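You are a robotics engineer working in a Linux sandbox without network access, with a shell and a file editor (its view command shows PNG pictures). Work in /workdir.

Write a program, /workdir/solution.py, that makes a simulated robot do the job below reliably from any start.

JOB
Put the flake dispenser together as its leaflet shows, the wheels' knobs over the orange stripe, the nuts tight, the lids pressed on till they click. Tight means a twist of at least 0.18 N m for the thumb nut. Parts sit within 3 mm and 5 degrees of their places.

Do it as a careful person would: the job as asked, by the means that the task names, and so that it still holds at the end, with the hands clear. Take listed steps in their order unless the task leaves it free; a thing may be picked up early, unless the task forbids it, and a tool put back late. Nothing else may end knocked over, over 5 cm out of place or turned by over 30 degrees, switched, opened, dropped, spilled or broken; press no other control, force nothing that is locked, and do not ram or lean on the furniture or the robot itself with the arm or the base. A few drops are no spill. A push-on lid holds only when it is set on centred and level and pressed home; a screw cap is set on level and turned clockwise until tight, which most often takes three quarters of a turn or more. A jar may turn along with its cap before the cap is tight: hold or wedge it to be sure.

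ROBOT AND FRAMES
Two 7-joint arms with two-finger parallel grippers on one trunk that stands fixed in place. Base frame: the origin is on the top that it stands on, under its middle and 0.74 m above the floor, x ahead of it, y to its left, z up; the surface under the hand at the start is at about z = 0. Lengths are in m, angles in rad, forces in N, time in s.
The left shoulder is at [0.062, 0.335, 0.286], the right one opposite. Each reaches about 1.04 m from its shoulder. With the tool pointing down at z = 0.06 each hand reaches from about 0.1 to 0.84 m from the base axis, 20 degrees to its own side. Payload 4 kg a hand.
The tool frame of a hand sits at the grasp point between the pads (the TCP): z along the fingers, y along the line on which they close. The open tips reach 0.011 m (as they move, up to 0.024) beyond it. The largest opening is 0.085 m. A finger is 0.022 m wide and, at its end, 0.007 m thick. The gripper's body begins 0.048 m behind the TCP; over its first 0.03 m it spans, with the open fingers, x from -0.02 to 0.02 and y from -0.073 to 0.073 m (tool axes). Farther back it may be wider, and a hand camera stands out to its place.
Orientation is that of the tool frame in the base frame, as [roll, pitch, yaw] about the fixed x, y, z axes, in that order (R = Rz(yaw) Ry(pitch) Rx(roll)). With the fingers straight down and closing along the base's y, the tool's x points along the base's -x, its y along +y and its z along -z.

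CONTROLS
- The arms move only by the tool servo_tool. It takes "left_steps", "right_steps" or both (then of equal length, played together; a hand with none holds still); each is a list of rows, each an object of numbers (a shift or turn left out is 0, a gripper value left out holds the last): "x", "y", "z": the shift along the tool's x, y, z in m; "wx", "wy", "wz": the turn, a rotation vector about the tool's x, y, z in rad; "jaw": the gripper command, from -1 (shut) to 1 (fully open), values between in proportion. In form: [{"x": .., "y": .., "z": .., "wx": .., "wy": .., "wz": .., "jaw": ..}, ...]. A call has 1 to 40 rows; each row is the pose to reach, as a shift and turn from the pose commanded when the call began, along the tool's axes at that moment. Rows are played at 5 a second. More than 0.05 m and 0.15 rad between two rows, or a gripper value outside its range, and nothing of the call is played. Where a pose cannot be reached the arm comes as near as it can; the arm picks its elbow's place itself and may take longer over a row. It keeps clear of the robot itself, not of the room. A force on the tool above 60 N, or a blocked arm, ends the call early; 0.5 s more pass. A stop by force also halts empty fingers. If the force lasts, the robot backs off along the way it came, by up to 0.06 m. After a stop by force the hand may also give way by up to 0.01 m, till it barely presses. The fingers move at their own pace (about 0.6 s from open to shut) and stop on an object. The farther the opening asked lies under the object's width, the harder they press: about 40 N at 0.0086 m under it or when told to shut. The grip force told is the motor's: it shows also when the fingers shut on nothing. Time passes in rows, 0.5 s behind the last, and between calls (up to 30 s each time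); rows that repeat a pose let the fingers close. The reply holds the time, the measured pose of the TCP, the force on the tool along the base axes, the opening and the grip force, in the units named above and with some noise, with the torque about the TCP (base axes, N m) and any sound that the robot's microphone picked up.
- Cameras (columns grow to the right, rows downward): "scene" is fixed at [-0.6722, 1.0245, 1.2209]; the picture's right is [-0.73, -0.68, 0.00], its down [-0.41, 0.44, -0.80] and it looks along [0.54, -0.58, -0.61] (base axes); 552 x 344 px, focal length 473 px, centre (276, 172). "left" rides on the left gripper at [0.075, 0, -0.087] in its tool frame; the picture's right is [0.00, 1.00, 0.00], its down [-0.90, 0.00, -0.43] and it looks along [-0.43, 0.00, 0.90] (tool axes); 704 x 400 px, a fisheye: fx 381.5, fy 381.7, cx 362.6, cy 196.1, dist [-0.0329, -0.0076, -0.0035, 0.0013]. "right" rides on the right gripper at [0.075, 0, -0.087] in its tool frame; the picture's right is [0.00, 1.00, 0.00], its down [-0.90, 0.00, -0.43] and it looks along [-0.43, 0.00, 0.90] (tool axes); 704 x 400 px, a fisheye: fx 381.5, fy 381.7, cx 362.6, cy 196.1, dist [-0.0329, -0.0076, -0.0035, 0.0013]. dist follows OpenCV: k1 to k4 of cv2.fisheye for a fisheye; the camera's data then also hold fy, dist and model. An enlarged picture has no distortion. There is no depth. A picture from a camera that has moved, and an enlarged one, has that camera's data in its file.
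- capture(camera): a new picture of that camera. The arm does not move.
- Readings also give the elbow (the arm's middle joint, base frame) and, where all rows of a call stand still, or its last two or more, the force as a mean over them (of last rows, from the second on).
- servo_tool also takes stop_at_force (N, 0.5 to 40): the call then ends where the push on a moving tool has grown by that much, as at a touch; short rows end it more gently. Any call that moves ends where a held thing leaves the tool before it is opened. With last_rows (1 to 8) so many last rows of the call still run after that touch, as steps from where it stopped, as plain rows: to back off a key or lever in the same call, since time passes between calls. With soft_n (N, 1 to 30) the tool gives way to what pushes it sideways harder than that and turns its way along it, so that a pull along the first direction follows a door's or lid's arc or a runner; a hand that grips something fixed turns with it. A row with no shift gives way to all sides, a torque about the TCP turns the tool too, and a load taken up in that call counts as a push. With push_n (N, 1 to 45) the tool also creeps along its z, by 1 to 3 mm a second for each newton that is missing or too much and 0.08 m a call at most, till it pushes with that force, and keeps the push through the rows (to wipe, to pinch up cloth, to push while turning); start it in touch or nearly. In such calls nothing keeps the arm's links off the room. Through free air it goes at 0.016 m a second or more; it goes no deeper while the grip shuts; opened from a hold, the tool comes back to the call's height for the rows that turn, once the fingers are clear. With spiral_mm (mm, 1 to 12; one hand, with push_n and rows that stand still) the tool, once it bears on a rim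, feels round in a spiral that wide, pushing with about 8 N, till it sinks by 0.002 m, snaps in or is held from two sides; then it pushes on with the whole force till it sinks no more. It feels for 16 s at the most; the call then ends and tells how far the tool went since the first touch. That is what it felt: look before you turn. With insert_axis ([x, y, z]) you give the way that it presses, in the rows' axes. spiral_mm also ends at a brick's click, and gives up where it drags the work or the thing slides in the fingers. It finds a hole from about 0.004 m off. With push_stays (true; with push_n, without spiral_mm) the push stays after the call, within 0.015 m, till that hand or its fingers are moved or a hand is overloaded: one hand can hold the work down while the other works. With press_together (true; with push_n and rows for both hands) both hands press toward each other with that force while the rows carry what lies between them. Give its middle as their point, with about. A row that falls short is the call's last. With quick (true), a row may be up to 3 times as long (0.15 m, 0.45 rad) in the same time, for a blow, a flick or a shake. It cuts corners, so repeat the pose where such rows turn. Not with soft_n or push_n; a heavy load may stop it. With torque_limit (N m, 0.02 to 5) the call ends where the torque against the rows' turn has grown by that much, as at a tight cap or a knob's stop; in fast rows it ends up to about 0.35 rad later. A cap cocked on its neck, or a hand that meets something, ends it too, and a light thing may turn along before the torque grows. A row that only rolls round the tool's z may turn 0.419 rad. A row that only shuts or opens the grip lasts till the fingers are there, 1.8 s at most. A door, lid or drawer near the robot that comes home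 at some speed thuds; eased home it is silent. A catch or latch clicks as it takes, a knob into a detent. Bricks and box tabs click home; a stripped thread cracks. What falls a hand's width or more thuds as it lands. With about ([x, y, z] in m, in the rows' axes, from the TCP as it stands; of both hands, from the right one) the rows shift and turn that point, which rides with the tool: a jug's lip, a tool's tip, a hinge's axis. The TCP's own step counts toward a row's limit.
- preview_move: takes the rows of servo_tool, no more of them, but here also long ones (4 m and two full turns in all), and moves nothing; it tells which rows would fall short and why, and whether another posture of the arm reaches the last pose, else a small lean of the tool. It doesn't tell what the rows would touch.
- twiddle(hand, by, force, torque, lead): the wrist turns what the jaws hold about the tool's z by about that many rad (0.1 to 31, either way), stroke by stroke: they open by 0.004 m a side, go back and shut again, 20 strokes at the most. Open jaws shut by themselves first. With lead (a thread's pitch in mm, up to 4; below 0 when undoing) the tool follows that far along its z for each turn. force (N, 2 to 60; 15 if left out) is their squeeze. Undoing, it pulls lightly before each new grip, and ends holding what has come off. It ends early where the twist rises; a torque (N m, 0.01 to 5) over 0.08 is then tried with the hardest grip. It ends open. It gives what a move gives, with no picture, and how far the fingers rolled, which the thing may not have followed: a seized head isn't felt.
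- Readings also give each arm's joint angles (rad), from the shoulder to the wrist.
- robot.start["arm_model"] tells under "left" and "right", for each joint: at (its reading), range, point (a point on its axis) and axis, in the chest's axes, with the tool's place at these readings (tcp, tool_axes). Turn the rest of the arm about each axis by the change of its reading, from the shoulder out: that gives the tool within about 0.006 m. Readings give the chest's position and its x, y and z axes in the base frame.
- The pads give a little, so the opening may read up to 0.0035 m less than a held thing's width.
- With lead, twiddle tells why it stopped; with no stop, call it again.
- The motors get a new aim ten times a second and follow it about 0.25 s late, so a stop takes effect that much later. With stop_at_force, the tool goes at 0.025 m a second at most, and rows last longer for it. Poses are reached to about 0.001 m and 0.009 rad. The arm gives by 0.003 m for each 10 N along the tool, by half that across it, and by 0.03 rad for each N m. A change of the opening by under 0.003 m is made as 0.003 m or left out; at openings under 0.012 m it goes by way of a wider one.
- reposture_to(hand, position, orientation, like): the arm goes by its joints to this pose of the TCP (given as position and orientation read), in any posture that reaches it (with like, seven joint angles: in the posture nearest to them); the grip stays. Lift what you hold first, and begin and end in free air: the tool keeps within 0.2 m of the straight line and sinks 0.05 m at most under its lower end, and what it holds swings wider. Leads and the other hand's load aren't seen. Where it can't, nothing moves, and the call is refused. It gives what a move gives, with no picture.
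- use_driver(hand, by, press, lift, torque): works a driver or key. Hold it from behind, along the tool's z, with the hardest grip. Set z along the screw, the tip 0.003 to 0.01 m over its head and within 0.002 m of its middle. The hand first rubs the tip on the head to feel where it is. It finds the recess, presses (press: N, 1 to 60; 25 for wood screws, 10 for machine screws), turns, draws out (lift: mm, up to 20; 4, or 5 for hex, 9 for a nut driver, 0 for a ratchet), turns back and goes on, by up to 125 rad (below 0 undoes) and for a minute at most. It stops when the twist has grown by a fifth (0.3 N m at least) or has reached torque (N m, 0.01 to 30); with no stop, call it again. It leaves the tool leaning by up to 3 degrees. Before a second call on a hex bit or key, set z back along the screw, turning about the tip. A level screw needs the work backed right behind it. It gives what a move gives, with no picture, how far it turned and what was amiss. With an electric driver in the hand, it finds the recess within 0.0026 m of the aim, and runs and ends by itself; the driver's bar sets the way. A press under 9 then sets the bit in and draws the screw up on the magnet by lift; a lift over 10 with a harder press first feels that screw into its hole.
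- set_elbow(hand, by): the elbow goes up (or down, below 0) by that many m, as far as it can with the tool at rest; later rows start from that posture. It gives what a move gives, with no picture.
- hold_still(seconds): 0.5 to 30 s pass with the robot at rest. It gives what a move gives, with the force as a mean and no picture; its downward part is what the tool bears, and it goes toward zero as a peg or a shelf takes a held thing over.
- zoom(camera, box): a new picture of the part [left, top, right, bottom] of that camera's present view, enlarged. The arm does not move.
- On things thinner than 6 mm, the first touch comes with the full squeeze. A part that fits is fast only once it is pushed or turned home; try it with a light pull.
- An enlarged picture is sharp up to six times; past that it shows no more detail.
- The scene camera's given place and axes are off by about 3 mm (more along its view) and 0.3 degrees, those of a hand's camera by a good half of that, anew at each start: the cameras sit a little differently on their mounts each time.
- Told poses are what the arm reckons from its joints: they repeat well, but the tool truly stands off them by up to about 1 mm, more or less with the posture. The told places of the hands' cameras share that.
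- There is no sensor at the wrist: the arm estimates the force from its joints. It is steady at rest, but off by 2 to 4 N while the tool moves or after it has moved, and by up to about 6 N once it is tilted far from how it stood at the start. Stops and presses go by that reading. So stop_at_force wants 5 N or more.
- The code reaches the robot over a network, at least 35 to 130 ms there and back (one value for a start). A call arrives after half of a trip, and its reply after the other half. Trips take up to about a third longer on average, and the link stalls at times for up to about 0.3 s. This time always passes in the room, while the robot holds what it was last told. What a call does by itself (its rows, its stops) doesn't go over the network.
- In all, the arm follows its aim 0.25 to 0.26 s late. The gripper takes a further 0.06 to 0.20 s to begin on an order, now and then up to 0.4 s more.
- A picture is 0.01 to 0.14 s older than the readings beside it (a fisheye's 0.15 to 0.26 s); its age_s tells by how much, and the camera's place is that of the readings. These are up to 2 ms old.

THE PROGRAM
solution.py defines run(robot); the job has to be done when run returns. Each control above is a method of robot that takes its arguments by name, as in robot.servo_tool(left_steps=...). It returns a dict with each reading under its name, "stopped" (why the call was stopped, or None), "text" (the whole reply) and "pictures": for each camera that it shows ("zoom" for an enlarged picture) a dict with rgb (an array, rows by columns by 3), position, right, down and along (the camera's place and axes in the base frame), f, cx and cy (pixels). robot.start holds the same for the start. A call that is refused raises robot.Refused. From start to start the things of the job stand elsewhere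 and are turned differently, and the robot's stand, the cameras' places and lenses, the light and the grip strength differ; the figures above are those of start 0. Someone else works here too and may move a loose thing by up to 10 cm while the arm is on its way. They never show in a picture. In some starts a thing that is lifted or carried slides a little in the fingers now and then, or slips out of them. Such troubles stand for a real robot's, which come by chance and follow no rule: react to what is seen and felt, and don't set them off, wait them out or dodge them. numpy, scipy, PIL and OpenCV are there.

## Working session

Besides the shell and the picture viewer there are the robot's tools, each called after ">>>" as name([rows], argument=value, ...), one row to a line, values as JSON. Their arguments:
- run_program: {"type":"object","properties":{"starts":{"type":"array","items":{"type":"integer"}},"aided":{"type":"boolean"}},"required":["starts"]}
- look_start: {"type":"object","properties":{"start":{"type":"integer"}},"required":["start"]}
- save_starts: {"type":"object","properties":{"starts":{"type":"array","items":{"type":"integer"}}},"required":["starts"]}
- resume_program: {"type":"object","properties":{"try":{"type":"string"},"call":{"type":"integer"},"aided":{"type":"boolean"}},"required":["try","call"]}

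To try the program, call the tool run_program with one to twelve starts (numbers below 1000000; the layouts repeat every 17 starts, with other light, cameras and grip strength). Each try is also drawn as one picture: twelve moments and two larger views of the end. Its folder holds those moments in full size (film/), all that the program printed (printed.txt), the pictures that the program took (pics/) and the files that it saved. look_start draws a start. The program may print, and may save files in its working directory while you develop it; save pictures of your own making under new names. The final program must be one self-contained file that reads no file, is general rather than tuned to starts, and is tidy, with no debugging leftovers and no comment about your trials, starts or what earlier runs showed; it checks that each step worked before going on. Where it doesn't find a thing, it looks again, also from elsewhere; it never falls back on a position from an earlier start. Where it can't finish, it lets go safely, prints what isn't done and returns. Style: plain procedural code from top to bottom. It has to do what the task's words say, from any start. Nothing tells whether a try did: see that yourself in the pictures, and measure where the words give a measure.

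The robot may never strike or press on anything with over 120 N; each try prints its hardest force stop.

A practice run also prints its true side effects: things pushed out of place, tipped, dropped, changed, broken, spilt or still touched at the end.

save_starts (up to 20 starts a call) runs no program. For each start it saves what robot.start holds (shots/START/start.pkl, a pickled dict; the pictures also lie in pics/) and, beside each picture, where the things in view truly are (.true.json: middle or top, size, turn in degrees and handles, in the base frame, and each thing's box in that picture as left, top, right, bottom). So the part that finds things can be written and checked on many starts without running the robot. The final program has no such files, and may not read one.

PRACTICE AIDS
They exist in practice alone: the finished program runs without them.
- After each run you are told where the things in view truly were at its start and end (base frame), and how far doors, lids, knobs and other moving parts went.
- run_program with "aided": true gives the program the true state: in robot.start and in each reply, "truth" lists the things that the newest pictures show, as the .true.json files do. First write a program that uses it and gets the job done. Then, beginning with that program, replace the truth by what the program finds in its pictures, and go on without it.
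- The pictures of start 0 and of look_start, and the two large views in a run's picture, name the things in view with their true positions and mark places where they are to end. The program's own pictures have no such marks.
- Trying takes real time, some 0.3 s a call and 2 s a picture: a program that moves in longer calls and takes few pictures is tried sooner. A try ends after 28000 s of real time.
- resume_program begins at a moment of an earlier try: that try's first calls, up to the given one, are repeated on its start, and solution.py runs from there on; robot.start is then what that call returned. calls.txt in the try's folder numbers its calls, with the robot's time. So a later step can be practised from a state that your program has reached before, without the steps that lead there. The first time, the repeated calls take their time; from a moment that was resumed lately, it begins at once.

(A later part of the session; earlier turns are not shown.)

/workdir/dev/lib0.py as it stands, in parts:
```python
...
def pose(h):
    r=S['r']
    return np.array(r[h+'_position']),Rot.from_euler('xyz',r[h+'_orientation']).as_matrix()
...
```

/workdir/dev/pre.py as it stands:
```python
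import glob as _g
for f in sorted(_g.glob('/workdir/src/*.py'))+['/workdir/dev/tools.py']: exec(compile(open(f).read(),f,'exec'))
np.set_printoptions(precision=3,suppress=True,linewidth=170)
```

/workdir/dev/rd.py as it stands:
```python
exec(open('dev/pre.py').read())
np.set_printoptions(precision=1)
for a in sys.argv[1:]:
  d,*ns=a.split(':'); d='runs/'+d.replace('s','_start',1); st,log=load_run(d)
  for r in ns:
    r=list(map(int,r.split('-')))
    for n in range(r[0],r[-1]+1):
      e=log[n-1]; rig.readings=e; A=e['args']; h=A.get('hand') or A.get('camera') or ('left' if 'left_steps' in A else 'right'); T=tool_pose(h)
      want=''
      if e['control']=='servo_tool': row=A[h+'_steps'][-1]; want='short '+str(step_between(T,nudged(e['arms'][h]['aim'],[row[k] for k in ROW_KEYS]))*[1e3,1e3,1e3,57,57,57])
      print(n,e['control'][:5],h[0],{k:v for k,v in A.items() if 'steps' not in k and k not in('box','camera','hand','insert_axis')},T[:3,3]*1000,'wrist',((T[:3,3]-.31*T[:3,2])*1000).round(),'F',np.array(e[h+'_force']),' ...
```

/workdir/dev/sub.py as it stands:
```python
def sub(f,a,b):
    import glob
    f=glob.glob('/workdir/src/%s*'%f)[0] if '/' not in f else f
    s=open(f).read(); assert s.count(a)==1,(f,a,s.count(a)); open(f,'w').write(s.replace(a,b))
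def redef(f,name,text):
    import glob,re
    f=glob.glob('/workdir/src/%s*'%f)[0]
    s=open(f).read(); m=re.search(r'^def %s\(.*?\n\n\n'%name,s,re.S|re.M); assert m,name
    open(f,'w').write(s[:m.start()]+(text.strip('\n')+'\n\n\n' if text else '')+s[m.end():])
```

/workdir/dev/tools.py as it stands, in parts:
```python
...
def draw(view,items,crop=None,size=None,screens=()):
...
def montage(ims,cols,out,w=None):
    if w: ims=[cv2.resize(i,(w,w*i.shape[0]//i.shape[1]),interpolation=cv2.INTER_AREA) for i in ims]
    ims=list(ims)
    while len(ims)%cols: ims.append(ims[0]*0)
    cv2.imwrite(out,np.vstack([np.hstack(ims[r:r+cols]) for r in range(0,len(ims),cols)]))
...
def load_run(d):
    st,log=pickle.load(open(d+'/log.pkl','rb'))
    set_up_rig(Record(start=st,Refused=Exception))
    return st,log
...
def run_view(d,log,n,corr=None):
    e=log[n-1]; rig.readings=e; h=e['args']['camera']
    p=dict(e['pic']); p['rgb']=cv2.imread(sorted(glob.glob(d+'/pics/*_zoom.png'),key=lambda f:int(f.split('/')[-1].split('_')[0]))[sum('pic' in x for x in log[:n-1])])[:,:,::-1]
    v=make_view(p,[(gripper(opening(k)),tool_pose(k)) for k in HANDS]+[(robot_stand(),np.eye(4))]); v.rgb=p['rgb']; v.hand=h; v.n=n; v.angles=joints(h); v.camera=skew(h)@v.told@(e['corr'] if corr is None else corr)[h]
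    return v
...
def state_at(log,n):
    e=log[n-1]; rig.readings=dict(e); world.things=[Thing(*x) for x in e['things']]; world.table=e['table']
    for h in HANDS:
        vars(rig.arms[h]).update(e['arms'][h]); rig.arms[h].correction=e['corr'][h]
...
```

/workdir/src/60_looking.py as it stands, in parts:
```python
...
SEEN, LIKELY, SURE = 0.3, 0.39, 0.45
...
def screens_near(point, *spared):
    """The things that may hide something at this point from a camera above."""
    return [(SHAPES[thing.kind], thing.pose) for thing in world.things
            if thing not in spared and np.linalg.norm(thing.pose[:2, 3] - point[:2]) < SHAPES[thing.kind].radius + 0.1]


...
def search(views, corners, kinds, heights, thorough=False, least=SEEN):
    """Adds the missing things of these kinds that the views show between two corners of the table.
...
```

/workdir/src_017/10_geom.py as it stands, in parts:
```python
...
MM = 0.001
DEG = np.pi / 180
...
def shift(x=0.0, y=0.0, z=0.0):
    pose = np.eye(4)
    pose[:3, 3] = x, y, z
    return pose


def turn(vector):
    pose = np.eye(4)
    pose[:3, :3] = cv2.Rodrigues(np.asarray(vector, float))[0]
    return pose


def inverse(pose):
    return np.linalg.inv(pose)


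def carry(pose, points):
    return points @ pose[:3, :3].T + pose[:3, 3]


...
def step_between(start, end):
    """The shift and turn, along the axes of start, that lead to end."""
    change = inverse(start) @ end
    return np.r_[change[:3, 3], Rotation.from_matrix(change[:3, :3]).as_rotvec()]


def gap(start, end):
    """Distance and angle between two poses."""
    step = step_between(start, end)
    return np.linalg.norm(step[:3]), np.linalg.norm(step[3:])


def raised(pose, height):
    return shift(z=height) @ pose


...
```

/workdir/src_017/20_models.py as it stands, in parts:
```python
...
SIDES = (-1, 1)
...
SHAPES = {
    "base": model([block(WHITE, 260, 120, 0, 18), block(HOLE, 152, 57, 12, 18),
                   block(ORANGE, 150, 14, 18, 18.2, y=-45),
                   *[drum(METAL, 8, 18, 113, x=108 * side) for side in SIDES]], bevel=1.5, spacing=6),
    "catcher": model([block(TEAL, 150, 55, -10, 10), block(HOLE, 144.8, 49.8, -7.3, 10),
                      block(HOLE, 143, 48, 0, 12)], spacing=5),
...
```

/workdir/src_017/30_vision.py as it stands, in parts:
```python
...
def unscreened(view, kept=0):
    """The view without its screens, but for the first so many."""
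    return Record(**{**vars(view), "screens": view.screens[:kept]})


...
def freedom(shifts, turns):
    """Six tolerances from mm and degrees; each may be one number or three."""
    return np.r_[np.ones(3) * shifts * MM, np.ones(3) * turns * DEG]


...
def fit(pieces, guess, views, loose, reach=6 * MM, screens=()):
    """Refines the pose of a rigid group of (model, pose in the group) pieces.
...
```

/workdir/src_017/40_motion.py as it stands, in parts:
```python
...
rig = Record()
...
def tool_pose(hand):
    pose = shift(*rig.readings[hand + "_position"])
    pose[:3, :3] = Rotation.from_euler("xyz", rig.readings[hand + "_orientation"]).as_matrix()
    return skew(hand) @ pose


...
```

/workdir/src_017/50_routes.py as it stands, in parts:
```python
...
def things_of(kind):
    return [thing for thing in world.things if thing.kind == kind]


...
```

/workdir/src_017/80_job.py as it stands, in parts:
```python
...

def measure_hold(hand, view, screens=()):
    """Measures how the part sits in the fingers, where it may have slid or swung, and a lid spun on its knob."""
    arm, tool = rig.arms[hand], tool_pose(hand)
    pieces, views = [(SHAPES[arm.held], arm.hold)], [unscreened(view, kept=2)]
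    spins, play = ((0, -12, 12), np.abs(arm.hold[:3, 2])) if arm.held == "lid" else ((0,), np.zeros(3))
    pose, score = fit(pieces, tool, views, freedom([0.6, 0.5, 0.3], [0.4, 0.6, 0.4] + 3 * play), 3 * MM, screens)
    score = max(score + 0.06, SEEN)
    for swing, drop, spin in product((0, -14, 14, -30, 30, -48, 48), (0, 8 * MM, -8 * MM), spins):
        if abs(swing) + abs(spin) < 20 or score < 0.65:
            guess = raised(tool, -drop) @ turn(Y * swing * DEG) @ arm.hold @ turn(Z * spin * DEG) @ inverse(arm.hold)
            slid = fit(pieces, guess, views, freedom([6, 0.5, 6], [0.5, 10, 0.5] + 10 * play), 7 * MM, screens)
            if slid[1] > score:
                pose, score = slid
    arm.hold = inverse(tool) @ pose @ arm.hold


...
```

```bash
cd /workdir && python3 dev/rd.py 017s210:76-100 | cut -c1-220; cat > /tmp/t1.py <<'EOF'
exec(open('/workdir/dev/pre.py').read())
d='/workdir/runs/017_start210'
st,log=load_run(d)
for n in (83,85,87):
    if 'pic' not in log[n-1]: continue
    state_at(log,n); v=run_view(d,log,n); h=v.hand; arm=rig.arms[h]; tool=tool_pose(h)
    print(n,h,arm.held,arm.hold[:3].round(3))
    pieces, views = [(SHAPES[arm.held], arm.hold)], [unscreened(v, kept=2)]
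    print('tight',fit(pieces,tool,views,freedom([0.6,0.5,0.3],[0.4,0.6,0.4]),3*MM)[1])
    for s in range(-72,73,12):
        p,sc=fit(pieces,tool@shift(x=s*MM),views,freedom([6,0.5,6],[0.5,10,0.5]),7*MM)
        print(s,round(sc,3),(step_between(tool,p)*[1000,1000,1000,57,57,57]).round(1))
EOF
python3 /tmp/t1.py
```

```text
76 zoom r {} [351.8 314.8 119.8] wrist [352. 314. 430.] F [-0.2  0.2  0.5] w75.2  [-1.1  1.2  0.5  0.4 -0.5  1.6 -0.3]
77 servo r {'stop_at_force': 10} [352.6 314.6  29.3] wrist [353. 314. 339.] F [-1.5 -0.9  0.7] w75.2 short [ 0.  -0.1  0.2 -0.  -0.1 -0.1] [-1.   1.3  0.5  0.5 -0.5  1.4 -0.3]
78 servo r {} [352.5 314.9  30. ] wrist [353. 314. 340.] F [-1.6 -1.3  2.7] w54.8 short [-0.3  0.1  0.9 -0.  -0.2 -0.1] [-1.   1.3  0.5  0.5 -0.5  1.4 -0.3]
79 servo r {'stop_at_force': 30} [352.3 314.9  54.7] wrist [352. 314. 365.] F [ 0.1  0.7 -1.8] w54.8 short [-0.3  0.3  0.6  0.1 -0.2 -0.1] [-1.   1.3  0.5  0.5 -0.5  1.4 -0.3]
80 servo r {} [352.1 314.6 113.5] wrist [352. 314. 423.] F [-0.3 -0.4 -0.3] w54.8 short [ 0.   0.5 -0.6  0.  -0.1  0.1] [-1.1  1.2  0.5  0.4 -0.5  1.6 -0.3]
81 servo r {} [316.4 152.7 155.2] wrist [316. 153. 465.] F [ 0.1  0.1 -0.6] w54.8 short [-0.2 -0.   1.4  0.1 -0.1  0.3] [-0.9  0.7  0.4  1.4 -0.3  1.1  0.7]
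82 servo r {} [302.5 117.6 160.3] wrist [303. 118. 470.] F [-2.8  0.1 -1. ] w54.8 short [0.4 0.4 0.3 0.1 0.1 0.2] [-0.8  0.6  0.4  1.5 -0.3  1.1  0.8]
83 zoom r {} [302.5 117.6 160.3] wrist [303. 118. 470.] F [-2.8  0.1 -1. ] w54.8  [-0.8  0.6  0.4  1.5 -0.3  1.1  0.8]
84 servo r {} [334.2  55.1 159.5] wrist [334.  56. 469.] F [-0.2 -1.5  0.3] w54.8 short [-0.3  0.3 -0.5  0.1  0.   0.2] [-0.7  0.6  0.4  1.6 -0.3  1.   0.7]
85 zoom r {} [334.2  55.1 159.5] wrist [334.  56. 469.] F [-0.2 -1.5  0.3] w54.8  [-0.7  0.6  0.4  1.6 -0.3  1.   0.7]
86 servo r {'stop_at_force': 10} [334.4  55.3  56.5] wrist [327.  52. 366.] F [-2.5 -1.8  3.1] w54.8 short [-0.2  0.5  2.6  0.  -1.1  0.3] [-0.8  0.7  0.3  1.8 -0.3  0.7  0.8]
87 zoom r {} [334.4  55.3  56.5] wrist [327.  52. 366.] F [-2.5 -1.8  3.1] w54.8  [-0.8  0.7  0.3  1.8 -0.3  0.7  0.8]
88 servo r {'stop_at_force': 10} [332.7  55.4  52.6] wrist [370.  75. 360.] F [-2.7 -2.5  2. ] w54.8 short [  0.4   1.2  12.7   0.2 -25.7   0.2] [-0.7  0.8  0.4  1.6 -0.3  0.9  0.7]
89 servo r {} [301.3 116.4 154.2] wrist [455. 192. 412.] F [ 1.6 -2.   1.6] w54.8 short [-0.1 -0.1  0.3 -0.1  0.1  0.3] [-0.8  1.1  0.4  0.9 -0.   1.8  0.6]
90 zoom r {} [301.3 116.4 154.2] wrist [455. 192. 412.] F [ 1.6 -2.   1.6] w54.8  [-0.8  1.1  0.4  0.9 -0.   1.8  0.6]
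91 servo r {} [332.1  53.1 154.6] wrist [486. 129. 413.] F [ 2.  -0.7  0.3] w54.8 short [ 0.6 -0.5  0.3 -0.1 -0.1  0.3] [-0.6  1.   0.4  1.  -0.1  1.7  0.5]
92 zoom r {} [332.1  53.1 154.6] wrist [486. 129. 413.] F [ 2.  -0.7  0.3] w54.8  [-0.6  1.   0.4  1.  -0.1  1.7  0.5]
93 servo r {} [363.8 -15.2 157.2] wrist [568.  90. 366.] F [ 0.9  0.1 -1.7] w54.8 short [ 0.2 -0.2 -0.   0.2 -0.1  0. ] [-0.5  1.1  0.4  0.9 -0.1  2.   0.4]
94 zoom r {} [363.8 -15.2 157.2] wrist [568.  90. 366.] F [ 0.9  0.1 -1.7] w54.8  [-0.5  1.1  0.4  0.9 -0.1  2.   0.4]
95 servo r {} [ 179.6 -164.2   84.6] wrist [179.  65. 294.] F [ 0.7 -3.1 -0.6] w54.8 short [-0.2  0.4 -1.1  0.1 -0.1 -0.2] [-0.9  0.9  0.6  2.  -0.5  1.4  0.3]
96 servo r {} [ 180.1 -163.7   58.1] wrist [179.  66. 267.] F [-0.6 -2.8 -2.4] w54.8 short [ 0.1 -0.1 -0.2  0.1  0.  -0.2] [-0.9  1.   0.6  2.  -0.6  1.3  0.3]
97 zoom r {} [ 180.1 -163.7   58.1] wrist [179.  66. 267.] F [-0.6 -2.8 -2.4] w54.8  [-0.9  1.   0.6  2.  -0.6  1.3  0.3]
98 servo r {'stop_at_force': 10} [ 179.6 -162.8   32.9] wrist [177.  67. 241.] F [ 0.3 -2.4 -0.8] w54.8 short [-0.4  0.3  0.5  0.3  0.2  0.1] [-0.9  1.   0.6  2.  -0.6  1.3  0.4]
99 servo r {'stop_at_force': 8} [ 179.7 -162.5   16. ] wrist [178.  61. 231.] F [ 1.2 -2.3  3.3] w54.8 short [ 0.9  0.2  2.1  0.2 -1.3  0.2] [-0.9  1.   0.6  2.  -0.6  1.2  0.4]
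100 servo r {} [ 179.5 -162.4   16.2] wrist [177.  61. 232.] F [ 0.  -1.6 -1. ] w64.0 short [ 0.2  0.3  0.8  0.1 -0.3  0. ] [-0.9  1.   0.6  2.  -0.6  1.2  0.4]
83 right catcher [[-1.     0.     0.    -0.   ]
 [ 0.     1.     0.     0.   ]
 [ 0.     0.    -1.     0.019]]
tight 0.4238683672105708
-72 0.271 [-71.8  -0.3   0.1   0.1  -0.9   0.1]
-60 0.281 [-62.3  -0.2   3.    0.1   1.8   0. ]
-48 0.307 [-46.2  -0.1  -0.2   0.   -1.4  -0.1]
-36 0.325 [-33.   -0.2  -0.5   0.1  -2.   -0. ]
-24 0.382 [-20.8  -0.2   1.8   0.    0.8  -0. ]
-12 0.424 [-10.8  -0.2   0.2   0.   -1.3  -0.1]
0 0.427 [-0.4 -0.2  0.3  0.  -1.4 -0.1]
12 0.502 [13.1 -0.2  0.9  0.1 -0.7 -0.1]
24 0.507 [21.6 -0.2  0.8  0.1 -1.2 -0.1]
36 0.545 [30.9 -0.2  1.2  0.1 -0.6 -0. ]
48 0.625 [44.6 -0.2  1.3  0.1 -0.4 -0.1]
60 0.796 [61.8 -0.2  1.3  0.1  0.   0. ]
72 0.7 [77.2 -0.2  1.3  0.1 -0.  -0. ]
85 right catcher [[-1.     0.     0.    -0.   ]
 [ 0.     1.     0.     0.   ]
 [ 0.     0.    -1.     0.019]]
tight 0.4012567559875943
-72 0.244 [-72.   -0.    0.1   0.   -0.9   0. ]
-60 0.244 [-63.2  -0.1   2.7   0.1   1.9  -0. ]
-48 0.302 [-44.6  -0.    0.2   0.1  -0.5  -0. ]
-36 0.334 [-34.1  -0.1   0.3   0.1  -0.4   0. ]
-24 0.379 [-21.7  -0.    0.9   0.1   0.2   0. ]
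-12 0.404 [-11.5  -0.1  -0.2   0.   -1.1   0. ]
0 0.453 [ 0.8 -0.1  0.7  0.1  0.   0.1]
12 0.474 [12.4 -0.1  0.3  0.1 -0.7 -0. ]
24 0.511 [17.8 -0.1  0.5  0.1 -0.6  0. ]
36 0.557 [36.4 -0.1  0.7  0.1 -0.1  0. ]
48 0.61 [43.7 -0.1  0.7  0.1 -0.2  0. ]
60 0.77 [59.8 -0.1  0.7  0.1 -0.1 -0. ]
72 0.699 [75.6 -0.1  0.7  0.1 -0.1 -0. ]
87 right catcher [[-1.     0.     0.006 -0.   ]
 [ 0.     1.     0.001 -0.   ]
 [-0.006  0.001 -1.     0.019]]
tight 0.2368785198853034
-72 0.258 [-65.9  -0.   -4.2   0.   -3.4   0. ]
-60 0.242 [-61.4  -0.2  -1.4   0.    2.3  -0.1]
-48 0.215 [-47.   -0.1  -0.7   0.1   3.9  -0.2]
-36 0.24 [-35.2  -0.2  -1.8   0.1   2.3   0.1]
-24 0.244 [-24.7  -0.2  -2.3   0.   -1.5   0. ]
-12 0.24 [-11.3  -0.2  -2.7   0.    0.8   0.1]
0 0.26 [-0.7 -0.4 -3.6 -0.1  1.8 -0. ]
12 0.271 [10.7 -0.3 -5.7  0.1  6.4 -0.1]
24 0.271 [19.2 -0.2 -2.7  0.   0.3  0.1]
36 0.265 [39.   0.  -5.5  0.   3.8  0. ]
48 0.262 [41.5 -0.1 -2.9  0.   0.6  0.1]
60 0.343 [61.   0.  -5.1  0.   8.5 -0. ]
72 0.346 [70.  -0.3 -5.9  0.   2.6  0.1]
```

```bash
cd /workdir && cat > /tmp/t2.py <<'EOF'
exec(open('/workdir/dev/pre.py').read())
d='/workdir/runs/017_start210'
st,log=load_run(d)
ims=[]
for n in range(60,86):
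    if 'pic' not in log[n-1]: continue
    state_at(log,n); v=run_view(d,log,n)
    c=things_of('catcher')
    if c:
        sc=fit([(SHAPES['catcher'],np.eye(4))],c[0].pose,[v],freedom(2,1),3*MM)[1]
        print(n,v.hand,c[0].pose[:3,3],round(sc,2))
        ims.append(draw(v,[(SHAPES['catcher'],c[0].pose)]))
montage(ims[-4:],4,'/workdir/v/a.png',400)
EOF
python3 /tmp/t2.py; sed -n 1,233p src/35_search.py
```

```text
63 left [0.352 0.315 0.01 ] 0.87
66 left [0.352 0.315 0.01 ] 0.86
68 left [0.352 0.315 0.01 ] 0.83
76 right [0.352 0.315 0.011] 0.85
# ---------------------------------------------------------------- searching pictures for things

VOXEL = 3 * MM
HEADINGS = 8
TELLING_COLOURS = (WOOD, WHITE, BLACK, TEAL, ORANGE)


def colour_shares(tone, usual):
    """How much each tone looks like each of the telling colours, from 0 to 1."""
    light, red = tone[..., 0] - usual[0], tone[..., 1] - usual[1]
    teal, orange = np.clip((-red - 0.12) / 0.12, 0, 1), np.clip((red - 0.38) / 0.15, 0, 1)
    plain = 1 - teal - orange
    return np.stack([np.clip((red - 0.1) / 0.1, 0, 1) * plain, np.clip((light - 0.1) / 0.25, 0, 1) * plain,
                     np.clip((0.15 - light) / 0.4, 0, 1) * plain, teal, orange], -1)


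def overhead_clues(view):
    """Edges by heading and colours of a view, redrawn as if the camera looked straight down.

    Gives the layers, the last of which marks what is in sight, and their focal length.
    """
    eye, focal = view.camera[:3, 3], 130
    slants = (np.arange(-450, 450, dtype=np.float32) + 0.5) / (3 * focal)
    ground = eye + eye[2] * np.dstack([*np.meshgrid(slants, slants, indexing="ij"), -np.ones((900, 900))])
    level = int(np.clip(np.log2(view.focal / (3 * focal)), 0, 3))
    tone = cv2.remap(view.layers[level], (project(view, ground) / 2 ** level).astype(np.float32), None,
                     cv2.INTER_LINEAR, borderMode=cv2.BORDER_REPLICATE)
    seen = in_sight(view, ground[4::9, 4::9].reshape(-1, 3)).reshape(100, 100)
    seen = np.kron(ndimage.binary_erosion(seen), np.ones((3, 3), np.float32))
    along_x, along_y = (cv2.Sobel(tone, cv2.CV_32F, *order, scale=0.375) for order in ((0, 1), (1, 0)))
    energy = (along_x ** 2 + along_y ** 2).sum(2)
    doubled = np.arctan2(2 * (along_x * along_y).sum(2), (along_x ** 2 - along_y ** 2).sum(2))
    strength = energy / (energy + 0.01) * (energy > 0.4 * cv2.dilate(energy, np.ones((3, 3))))
    layers = []
    for heading in range(HEADINGS):
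        response = strength * np.clip(3 * np.cos(doubled - 2 * np.pi * heading / HEADINGS) - 1.6, 0, 1)
        layers.append(cv2.dilate(response, np.ones((3, 3))))
    layers += list(np.moveaxis(colour_shares(tone, view.usual), 2, 0))
    layers = [cv2.resize(layer, (300, 300), interpolation=cv2.INTER_AREA) * seen for layer in layers]
    return np.dstack([*layers, seen]), focal


def clue_volume(views, low, high):
    """For each voxel of a box, the mean of the clues that the views show there, from 0 to 255."""
    low = np.asarray(low, float)
    xs, ys, zs = (np.arange(low[axis], high[axis], VOXEL) for axis in range(3))
    maps = [(view.camera[:3, 3], *overhead_clues(view)) for view in views]
    clues = np.zeros((HEADINGS + len(TELLING_COLOURS), len(zs), len(xs), len(ys)), np.uint8)
    for level, z in enumerate(zs):
        total = np.zeros((len(xs), len(ys), len(clues) + 1), np.float32)
        for eye, layers, focal in maps:
            rows, columns = ((places - at) * focal / max(eye[2] - z, 0.01) + len(layers) / 2
                             for places, at in zip((xs, ys), eye))
            (top, bottom), (left, right) = (np.searchsorted(line, (0, len(layers))) for line in (rows, columns))
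            total[top:bottom, left:right] += layers[rows[top:bottom].astype(int)][:, columns[left:right].astype(int)]
        clues[:, level] = np.moveaxis(255 * total[..., :-1] / (total[..., -1:] + 0.3), 2, 0)
    return Record(low=low, clues=clues)


def coloured_patches(shape, eye, first=WOOD):
    """Points of a model that are seen from eye and their colours, for the colours from this first one on."""
    targets = shape.skin[::max(1, len(shape.skin) // 150)]
    rays = 0.85 * targets + 0.15 * shape.middle - eye
    depth = first_hit(shape.solids, eye, rays)
    points = eye + (rays * np.minimum(depth, 9)[:, None])[np.isfinite(depth)]
    opaque = shape.solids[shape.solids[:, 7] > CLEAR]
    colours = opaque[np.abs(distances(opaque, points)).argmin(1), 7].astype(int)
    return points[colours >= first], colours[colours >= first]


def evenly(count, most):
    return np.unique(np.linspace(0, count - 1, min(count, most)).round().astype(int))


def propose(volume, kind, up, heights, most):
    """The likeliest poses, with their scores, of a thing whose direction up points upward.

    heights bounds where its lowest point may be.
    """
    shape, tipped = SHAPES[kind], standing_on(up)
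    edges = outline(shape, shape.middle + 0.5 * up)
    level = np.flatnonzero((np.abs(edges.directions @ up) < 0.45) & (edges.colours != CLEAR))
    inner = edges.colours[level] == HOLE
    chosen = np.r_[level[~inner][evenly((~inner).sum(), 36)], level[inner][evenly(inner.sum(), 12)]]
    patches, colours = coloured_patches(shape, shape.middle + 0.5 * up)
    tinted = [index for colour in set(colours) if kind != "hopper"
              for index in np.flatnonzero(colours == colour)[evenly((colours == colour).sum(), 20)]]
    points = np.vstack([edges.points[chosen], patches[tinted]]) - shape.middle
    below = -((shape.skin - shape.middle) @ up).min()
    _, levels, rows, columns = volume.clues.shape
    rises = np.round(points @ up / VOXEL).astype(int)
    first, last = np.round((np.array(heights) + below - volume.low[2]) / VOXEL).astype(int)
    first, last = max(first, 0), min(last + 1, levels)
    margin = int(np.linalg.norm(carry(tipped, points)[:, :2], axis=1).max() / VOXEL) + 2
    folds = KINDS[kind].folds if abs(up[2]) == 1 else 1
    yaws = np.linspace(0, 2 * np.pi / max(folds, 1), int(3 * margin / folds) if folds else 1, endpoint=False)
    if kind == "leaflet":
        yaws = np.arange(-115, -64, 1.5) * DEG
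    best = np.zeros((last - first, rows, columns), np.uint16)
    best_yaw = np.zeros(best.shape, np.float32)
    for yaw in yaws:
        facing = turn(Z * yaw) @ tipped
        across = carry(facing, edges.directions[chosen])
        headings = np.round(np.arctan2(across[:, 0], -across[:, 1]) * HEADINGS / np.pi).astype(int) % HEADINGS
        channels = np.r_[headings, HEADINGS + colours[tinted] - WOOD].astype(int)
        cells = margin - np.round(carry(facing, points)[:, :2] / VOXEL).astype(int)
        total = np.zeros((len(best), rows + 2 * margin, columns + 2 * margin), np.uint16)
        for channel, rise, (row, column) in zip(channels, rises, cells):
            if first + rise >= 0 and last + rise <= levels:
                total[:, row:row + rows, column:column + columns] += volume.clues[channel, first + rise:last + rise]
        total = total[:, margin:-margin, margin:-margin]
        np.putmask(best_yaw, total > best, yaw)
        np.maximum(best, total, out=best)
    flat, found = best.max(0), []
    for _ in range(most):
        row, column = np.unravel_index(flat.argmax(), flat.shape)
        height = best[:, row, column].argmax()
        place = shift(*volume.low + VOXEL * np.array([row, column, first + height]))
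        pose = place @ turn(Z * best_yaw[height, row, column]) @ tipped @ shift(*-shape.middle)
        found.append((flat[row, column] / 255 / len(points), pose))
        flat[max(row - 5, 0):row + 6, max(column - 5, 0):column + 6] = 0
    return found


def tints_at(view, points):
    columns, rows = project(view, points).round().astype(int).T
    return colour_shares(view.layers[0][rows, columns], view.usual)


def colour_agreement(shape, pose, views, screens):
    """The share of a model's surface that has its colour in the pictures; a plain one must look plain."""
    shares = [0.5]
    for view in views:
        points, colours = coloured_patches(shape, carry(inverse(pose), view.camera[:3, 3]), METAL)
        points = carry(pose, points)
        seen = in_sight(view, points, screens) & ((colours > WHITE) | (colours <= WHITE).all())
        tints, colours = tints_at(view, points[seen]), colours[seen]
        shares += list(np.where(colours > WHITE, tints[np.arange(len(tints)), colours - WOOD], 1 - tints[:, 3:].sum(1)))
    return np.mean(shares) if len(shares) > 1 and CLEAR not in shape.solids[:, 7] else 1.0


def wood_agreement(shape, pose, views, screens):
    """The share of a board's wooden holders of which the pictures show something."""
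    shares = []
    for solid in shape.solids[shape.solids[:, 7] == WOOD]:
        points = carry(pose, solid[:3] + solid[3:6] * np.array(list(product((-0.9, 0, 0.9), (-0.9, 0, 0.9), (0, 1)))))
        tints = [tints_at(view, points[in_sight(view, points, screens)])[:, 0] for view in views]
        shares.append(np.sort(np.concatenate([[0], *tints]))[-6:].mean())
    return np.mean(shares)


def share_in_sight(kind, pose, view, screens=()):
    skin = SHAPES[kind].skin
    return in_sight(view, carry(pose, skin[evenly(len(skin), 30)]), screens).mean()


def best_views(kind, pose, views, most=4):
    """The views that show most of a thing, and most closely. Of the leaflet, each shows only a piece."""
    if kind == "leaflet":
        return views
    worth = [share_in_sight(kind, pose, view) ** 2 / gap(view.camera, pose)[0] for view in views]
    return [views[index] for index in np.argsort(worth)[::-1][:most] if worth[index] > 0.3 * max(worth)]


def match(kind, guess, views, loose, reach, screens=()):
    """Fits a thing to the views, with its freedom along the room's axes. Gives its pose and a score from 0 to 1."""
    shape, place = SHAPES[kind], shift(*guess[:3, 3])
    facing = inverse(place) @ guess
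    place, score = fit([(shape, facing)], place, views, loose, reach, screens)
    colouring = wood_agreement if "board" in kind else colour_agreement
    return place @ facing, score * (0.3 + 0.7 * colouring(shape, place @ facing, views, screens))


def levelled(kind, pose):
    """The nearest pose in which a thing lies flat."""
    ups = np.vstack([carry(same, np.array(KINDS[kind].ups)) for same in symmetries(kind)])
    return pose @ inverse(standing_on(pose[2, :3], onto=ups[np.argmax(ups @ pose[2, :3])]))


def lies_flat(kind, pose):
    return gap(pose, levelled(kind, pose))[1] < 0.1 * DEG


def misfit(kind, pose, screens):
    """By how much a thing is inside something, afloat, or tilted away from anything to lean on."""
    skin = carry(pose, SHAPES[kind].skin)
    spaces = [skin[:, 2].min() - world.table, 1]
    for shape, place in screens:
        apart, holes = distances(shape.solids, carry(inverse(place), skin)), shape.solids[:, 7] == HOLE
        spaces += list(np.maximum(apart[:, ~holes], -apart[:, holes].min(1, initial=1, keepdims=True)).min(0))
    return max(-min(spaces), sorted(spaces)[0 if lies_flat(kind, pose) else 1])


def likelihood(kind, pose, score, screens):
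    """A fit's score, less something where the thing is tilted, upside down or not properly supported."""
    if kind in FURNISHINGS:
        return score
    upside_down = pose[2, 2] < -0.5 and not KINDS[kind].flips
    doubt = np.interp(misfit(kind, pose, screens) / MM, (1.5, 6.5), (0, 0.15))
    return score - doubt - 0.04 * (not lies_flat(kind, pose)) - 0.03 * upside_down


def settle(kind, guess, views, reach=7 * MM, screens=()):
    """Fits a thing that lies about: flat, unless the views or its neighbours show it tilted.

    Gives its pose and score.
    """
    views, flat = best_views(kind, guess, views), freedom(8, [0.01, 0.01, 15])
    if kind in FURNISHINGS:
        return match(kind, guess, views, freedom(8, 1) if kind == "leaflet" else flat, reach, screens)
    pose, score = match(kind, guess, views, freedom(8, 15), reach, screens)
    if not KINDS[kind].folds:
        pose = pose @ turn(Z * np.arctan2(pose[2, 1], pose[2, 0]))
    fits, tilt = [(pose, score)], gap(pose, levelled(kind, pose))[1]
    if score > 0.25 and tilt < 25 * DEG:
        fits += [match(kind, levelled(kind, start), views, flat, near, screens)
                 for start, near in [(pose, 3 * MM), (guess, reach)][:1 + (tilt > 3 * DEG)]]
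    return max(fits, key=lambda found: likelihood(kind, *found, screens))


def settle_closely(kind, guess, views, screens):
    """Settles a thing from several tilts and heights and keeps the likeliest, as some look much the same."""
    views, middle = best_views(kind, guess, views), shift(*carry(guess, SHAPES[kind].middle))
    tilts = [tilt * DEG * carry(turn(Z * heading * DEG), X)
             for tilt in (20, 45)[:1 + (kind == "nut")] for heading in range(0, 360, 60)]
    starts = [middle @ turn(tilt) @ inverse(middle) @ guess for tilt in tilts]
    starts += [raised(guess, rise * MM) for rise in (0, -4, 4)]
    fits = [match(kind, start, views, freedom(8, 15), 5 * MM, screens) for start in starts]
    fits.sort(key=lambda found: -found[1])
    fits = [settle(kind, start, views, 3 * MM, screens) for start in [pose for pose, _ in fits[:2]] + starts[-3:]]
    return max(fits, key=lambda found: likelihood(kind, *found, screens))
```

View /workdir/v/a.png

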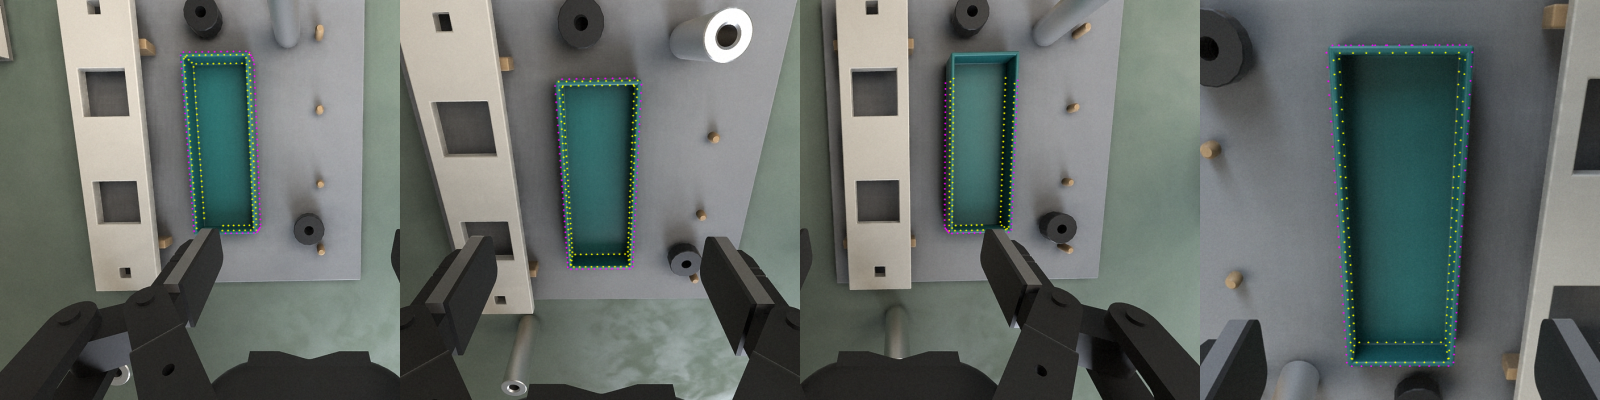

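```bash
cd /workdir && cat > /tmp/e1.py <<'EOF'
exec(open('/workdir/dev/sub.py').read())
redef('80','measure_hold','''def measure_hold(hand, view, screens=()):
    """Measures how the part sits in the fingers, where it may have slid or swung, and a lid spun on its knob."""
    arm, tool = rig.arms[hand], tool_pose(hand)
    pieces, views = [(SHAPES[arm.held], arm.hold)], [unscreened(view, kept=2)]
    spins, play = ((0, -12, 12), np.abs(arm.hold[:3, 2])) if arm.held == "lid" else ((0,), np.zeros(3))
    pose, score = fit(pieces, tool, views, freedom([0.6, 0.5, 0.3], [0.4, 0.6, 0.4] + 3 * play), 3 * MM, screens)
    score = max(score + 0.06, SEEN)
    half_length = np.ptp(carry(arm.hold, SHAPES[arm.held].skin)[:, 0]) / 2 / MM
    slips = [(0, *slip) for slip in product((0, -14, 14, -30, 30, -48, 48), (0, 8, -8), spins)]
    slips += [(side * slide, 0, 0, 0) for slide in np.arange(12, min(half_length - 8, 90), 12) for side in SIDES]
    for slide, swing, drop, spin in slips:
        if not slide and abs(swing) + abs(spin) < 20 or score < 0.65:
            swung = raised(tool, -drop * MM) @ shift(slide * MM) @ turn(Y * swing * DEG)
            guess = swung @ arm.hold @ turn(Z * spin * DEG) @ inverse(arm.hold)
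            slid = fit(pieces, guess, views, freedom([6, 0.5, 6], [0.5, 10, 0.5] + 10 * play), 7 * MM, screens)
            if slid[1] > score:
                pose, score = slid
    arm.hold = inverse(tool) @ pose @ arm.hold
''')
EOF
python3 /tmp/e1.py; grep -n "def shift(" -A6 src/10_geom.py; cat > /tmp/t3.py <<'EOF'
exec(open('/workdir/dev/pre.py').read())
import re
src=open('/workdir/src_017/80_job.py').read()
exec(re.search(r'def measure_hold.*?\n\n\n',src,re.S).group(0).replace('def measure_hold','def old_hold'))
for d in sys.argv[1:]:
    st,log=load_run(d); cnt=0; t0=t1=0
    for n,e in enumerate(log,1):
        if 'pic' in e and e['arms'][e['args']['camera']]['held']:
            state_at(log,n); v=run_view(d,log,n); h=v.hand; arm=rig.arms[h]; h0=arm.hold.copy()
            if np.ptp(carry(arm.hold, SHAPES[arm.held].skin)[:, 0]) / 2 / MM<20: continue
            sc=screens_near(tool_pose(h)[:3,3]) if 'stop_at_force' in log[n-2]['args'] and log[n-2]['args']['stop_at_force']==8 or 'push_n' in log[n-2]['args'] else ()
            t=time.time(); old_hold(h,v,sc); a=arm.hold; t0+=time.time()-t; arm.hold=h0; t=time.time(); measure_hold(h,v,sc); t1+=time.time()-t; b=arm.hold; cnt+=1
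            g=gap(a,b)
            if g[0]>0.2*MM or g[1]>0.3*DEG: print(d[-12:],n,arm.held,round(g[0]/MM,1),round(g[1]/DEG,1))
    print(d,cnt,round(t0,1),round(t1,1))
EOF
(python3 /tmp/t3.py runs/017_start205 runs/017_start206 runs/017_start210 runs/017_start213 runs/016_start211 runs/016_start218 runs/016_start220 > /tmp/o1.txt 2>&1 &  python3 /tmp/t3.py runs/017_start215 runs/017_start217 runs/017_start219 runs/017_start233 runs/016_start204 runs/016_start212 runs/016_start216 > /tmp/o2.txt 2>&1; wait); cat /tmp/o1.txt /tmp/o2.txt
```

```text
24:def shift(x=0.0, y=0.0, z=0.0):
25-    pose = np.eye(4)
26-    pose[:3, 3] = x, y, z
27-    return pose
28-
29-
30-def turn(vector):
runs/017_start205 41 15.0 14.9
runs/017_start206 40 13.4 13.3
017_start210 83 catcher 61.9 0.6
017_start210 85 catcher 59.9 0.2
017_start210 90 catcher 55.1 13.9
runs/017_start210 50 16.1 17.3
runs/017_start213 44 13.2 13.1
runs/016_start211 42 13.4 13.4
runs/016_start218 42 14.1 13.9
runs/016_start220 41 15.0 15.0
runs/017_start215 45 16.9 17.1
runs/017_start217 47 14.6 14.4
runs/017_start219 42 13.2 13.3
runs/017_start233 44 13.9 14.0
runs/016_start204 45 13.9 13.8
runs/016_start212 42 14.4 14.3
runs/016_start216 63 24.0 24.6
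```

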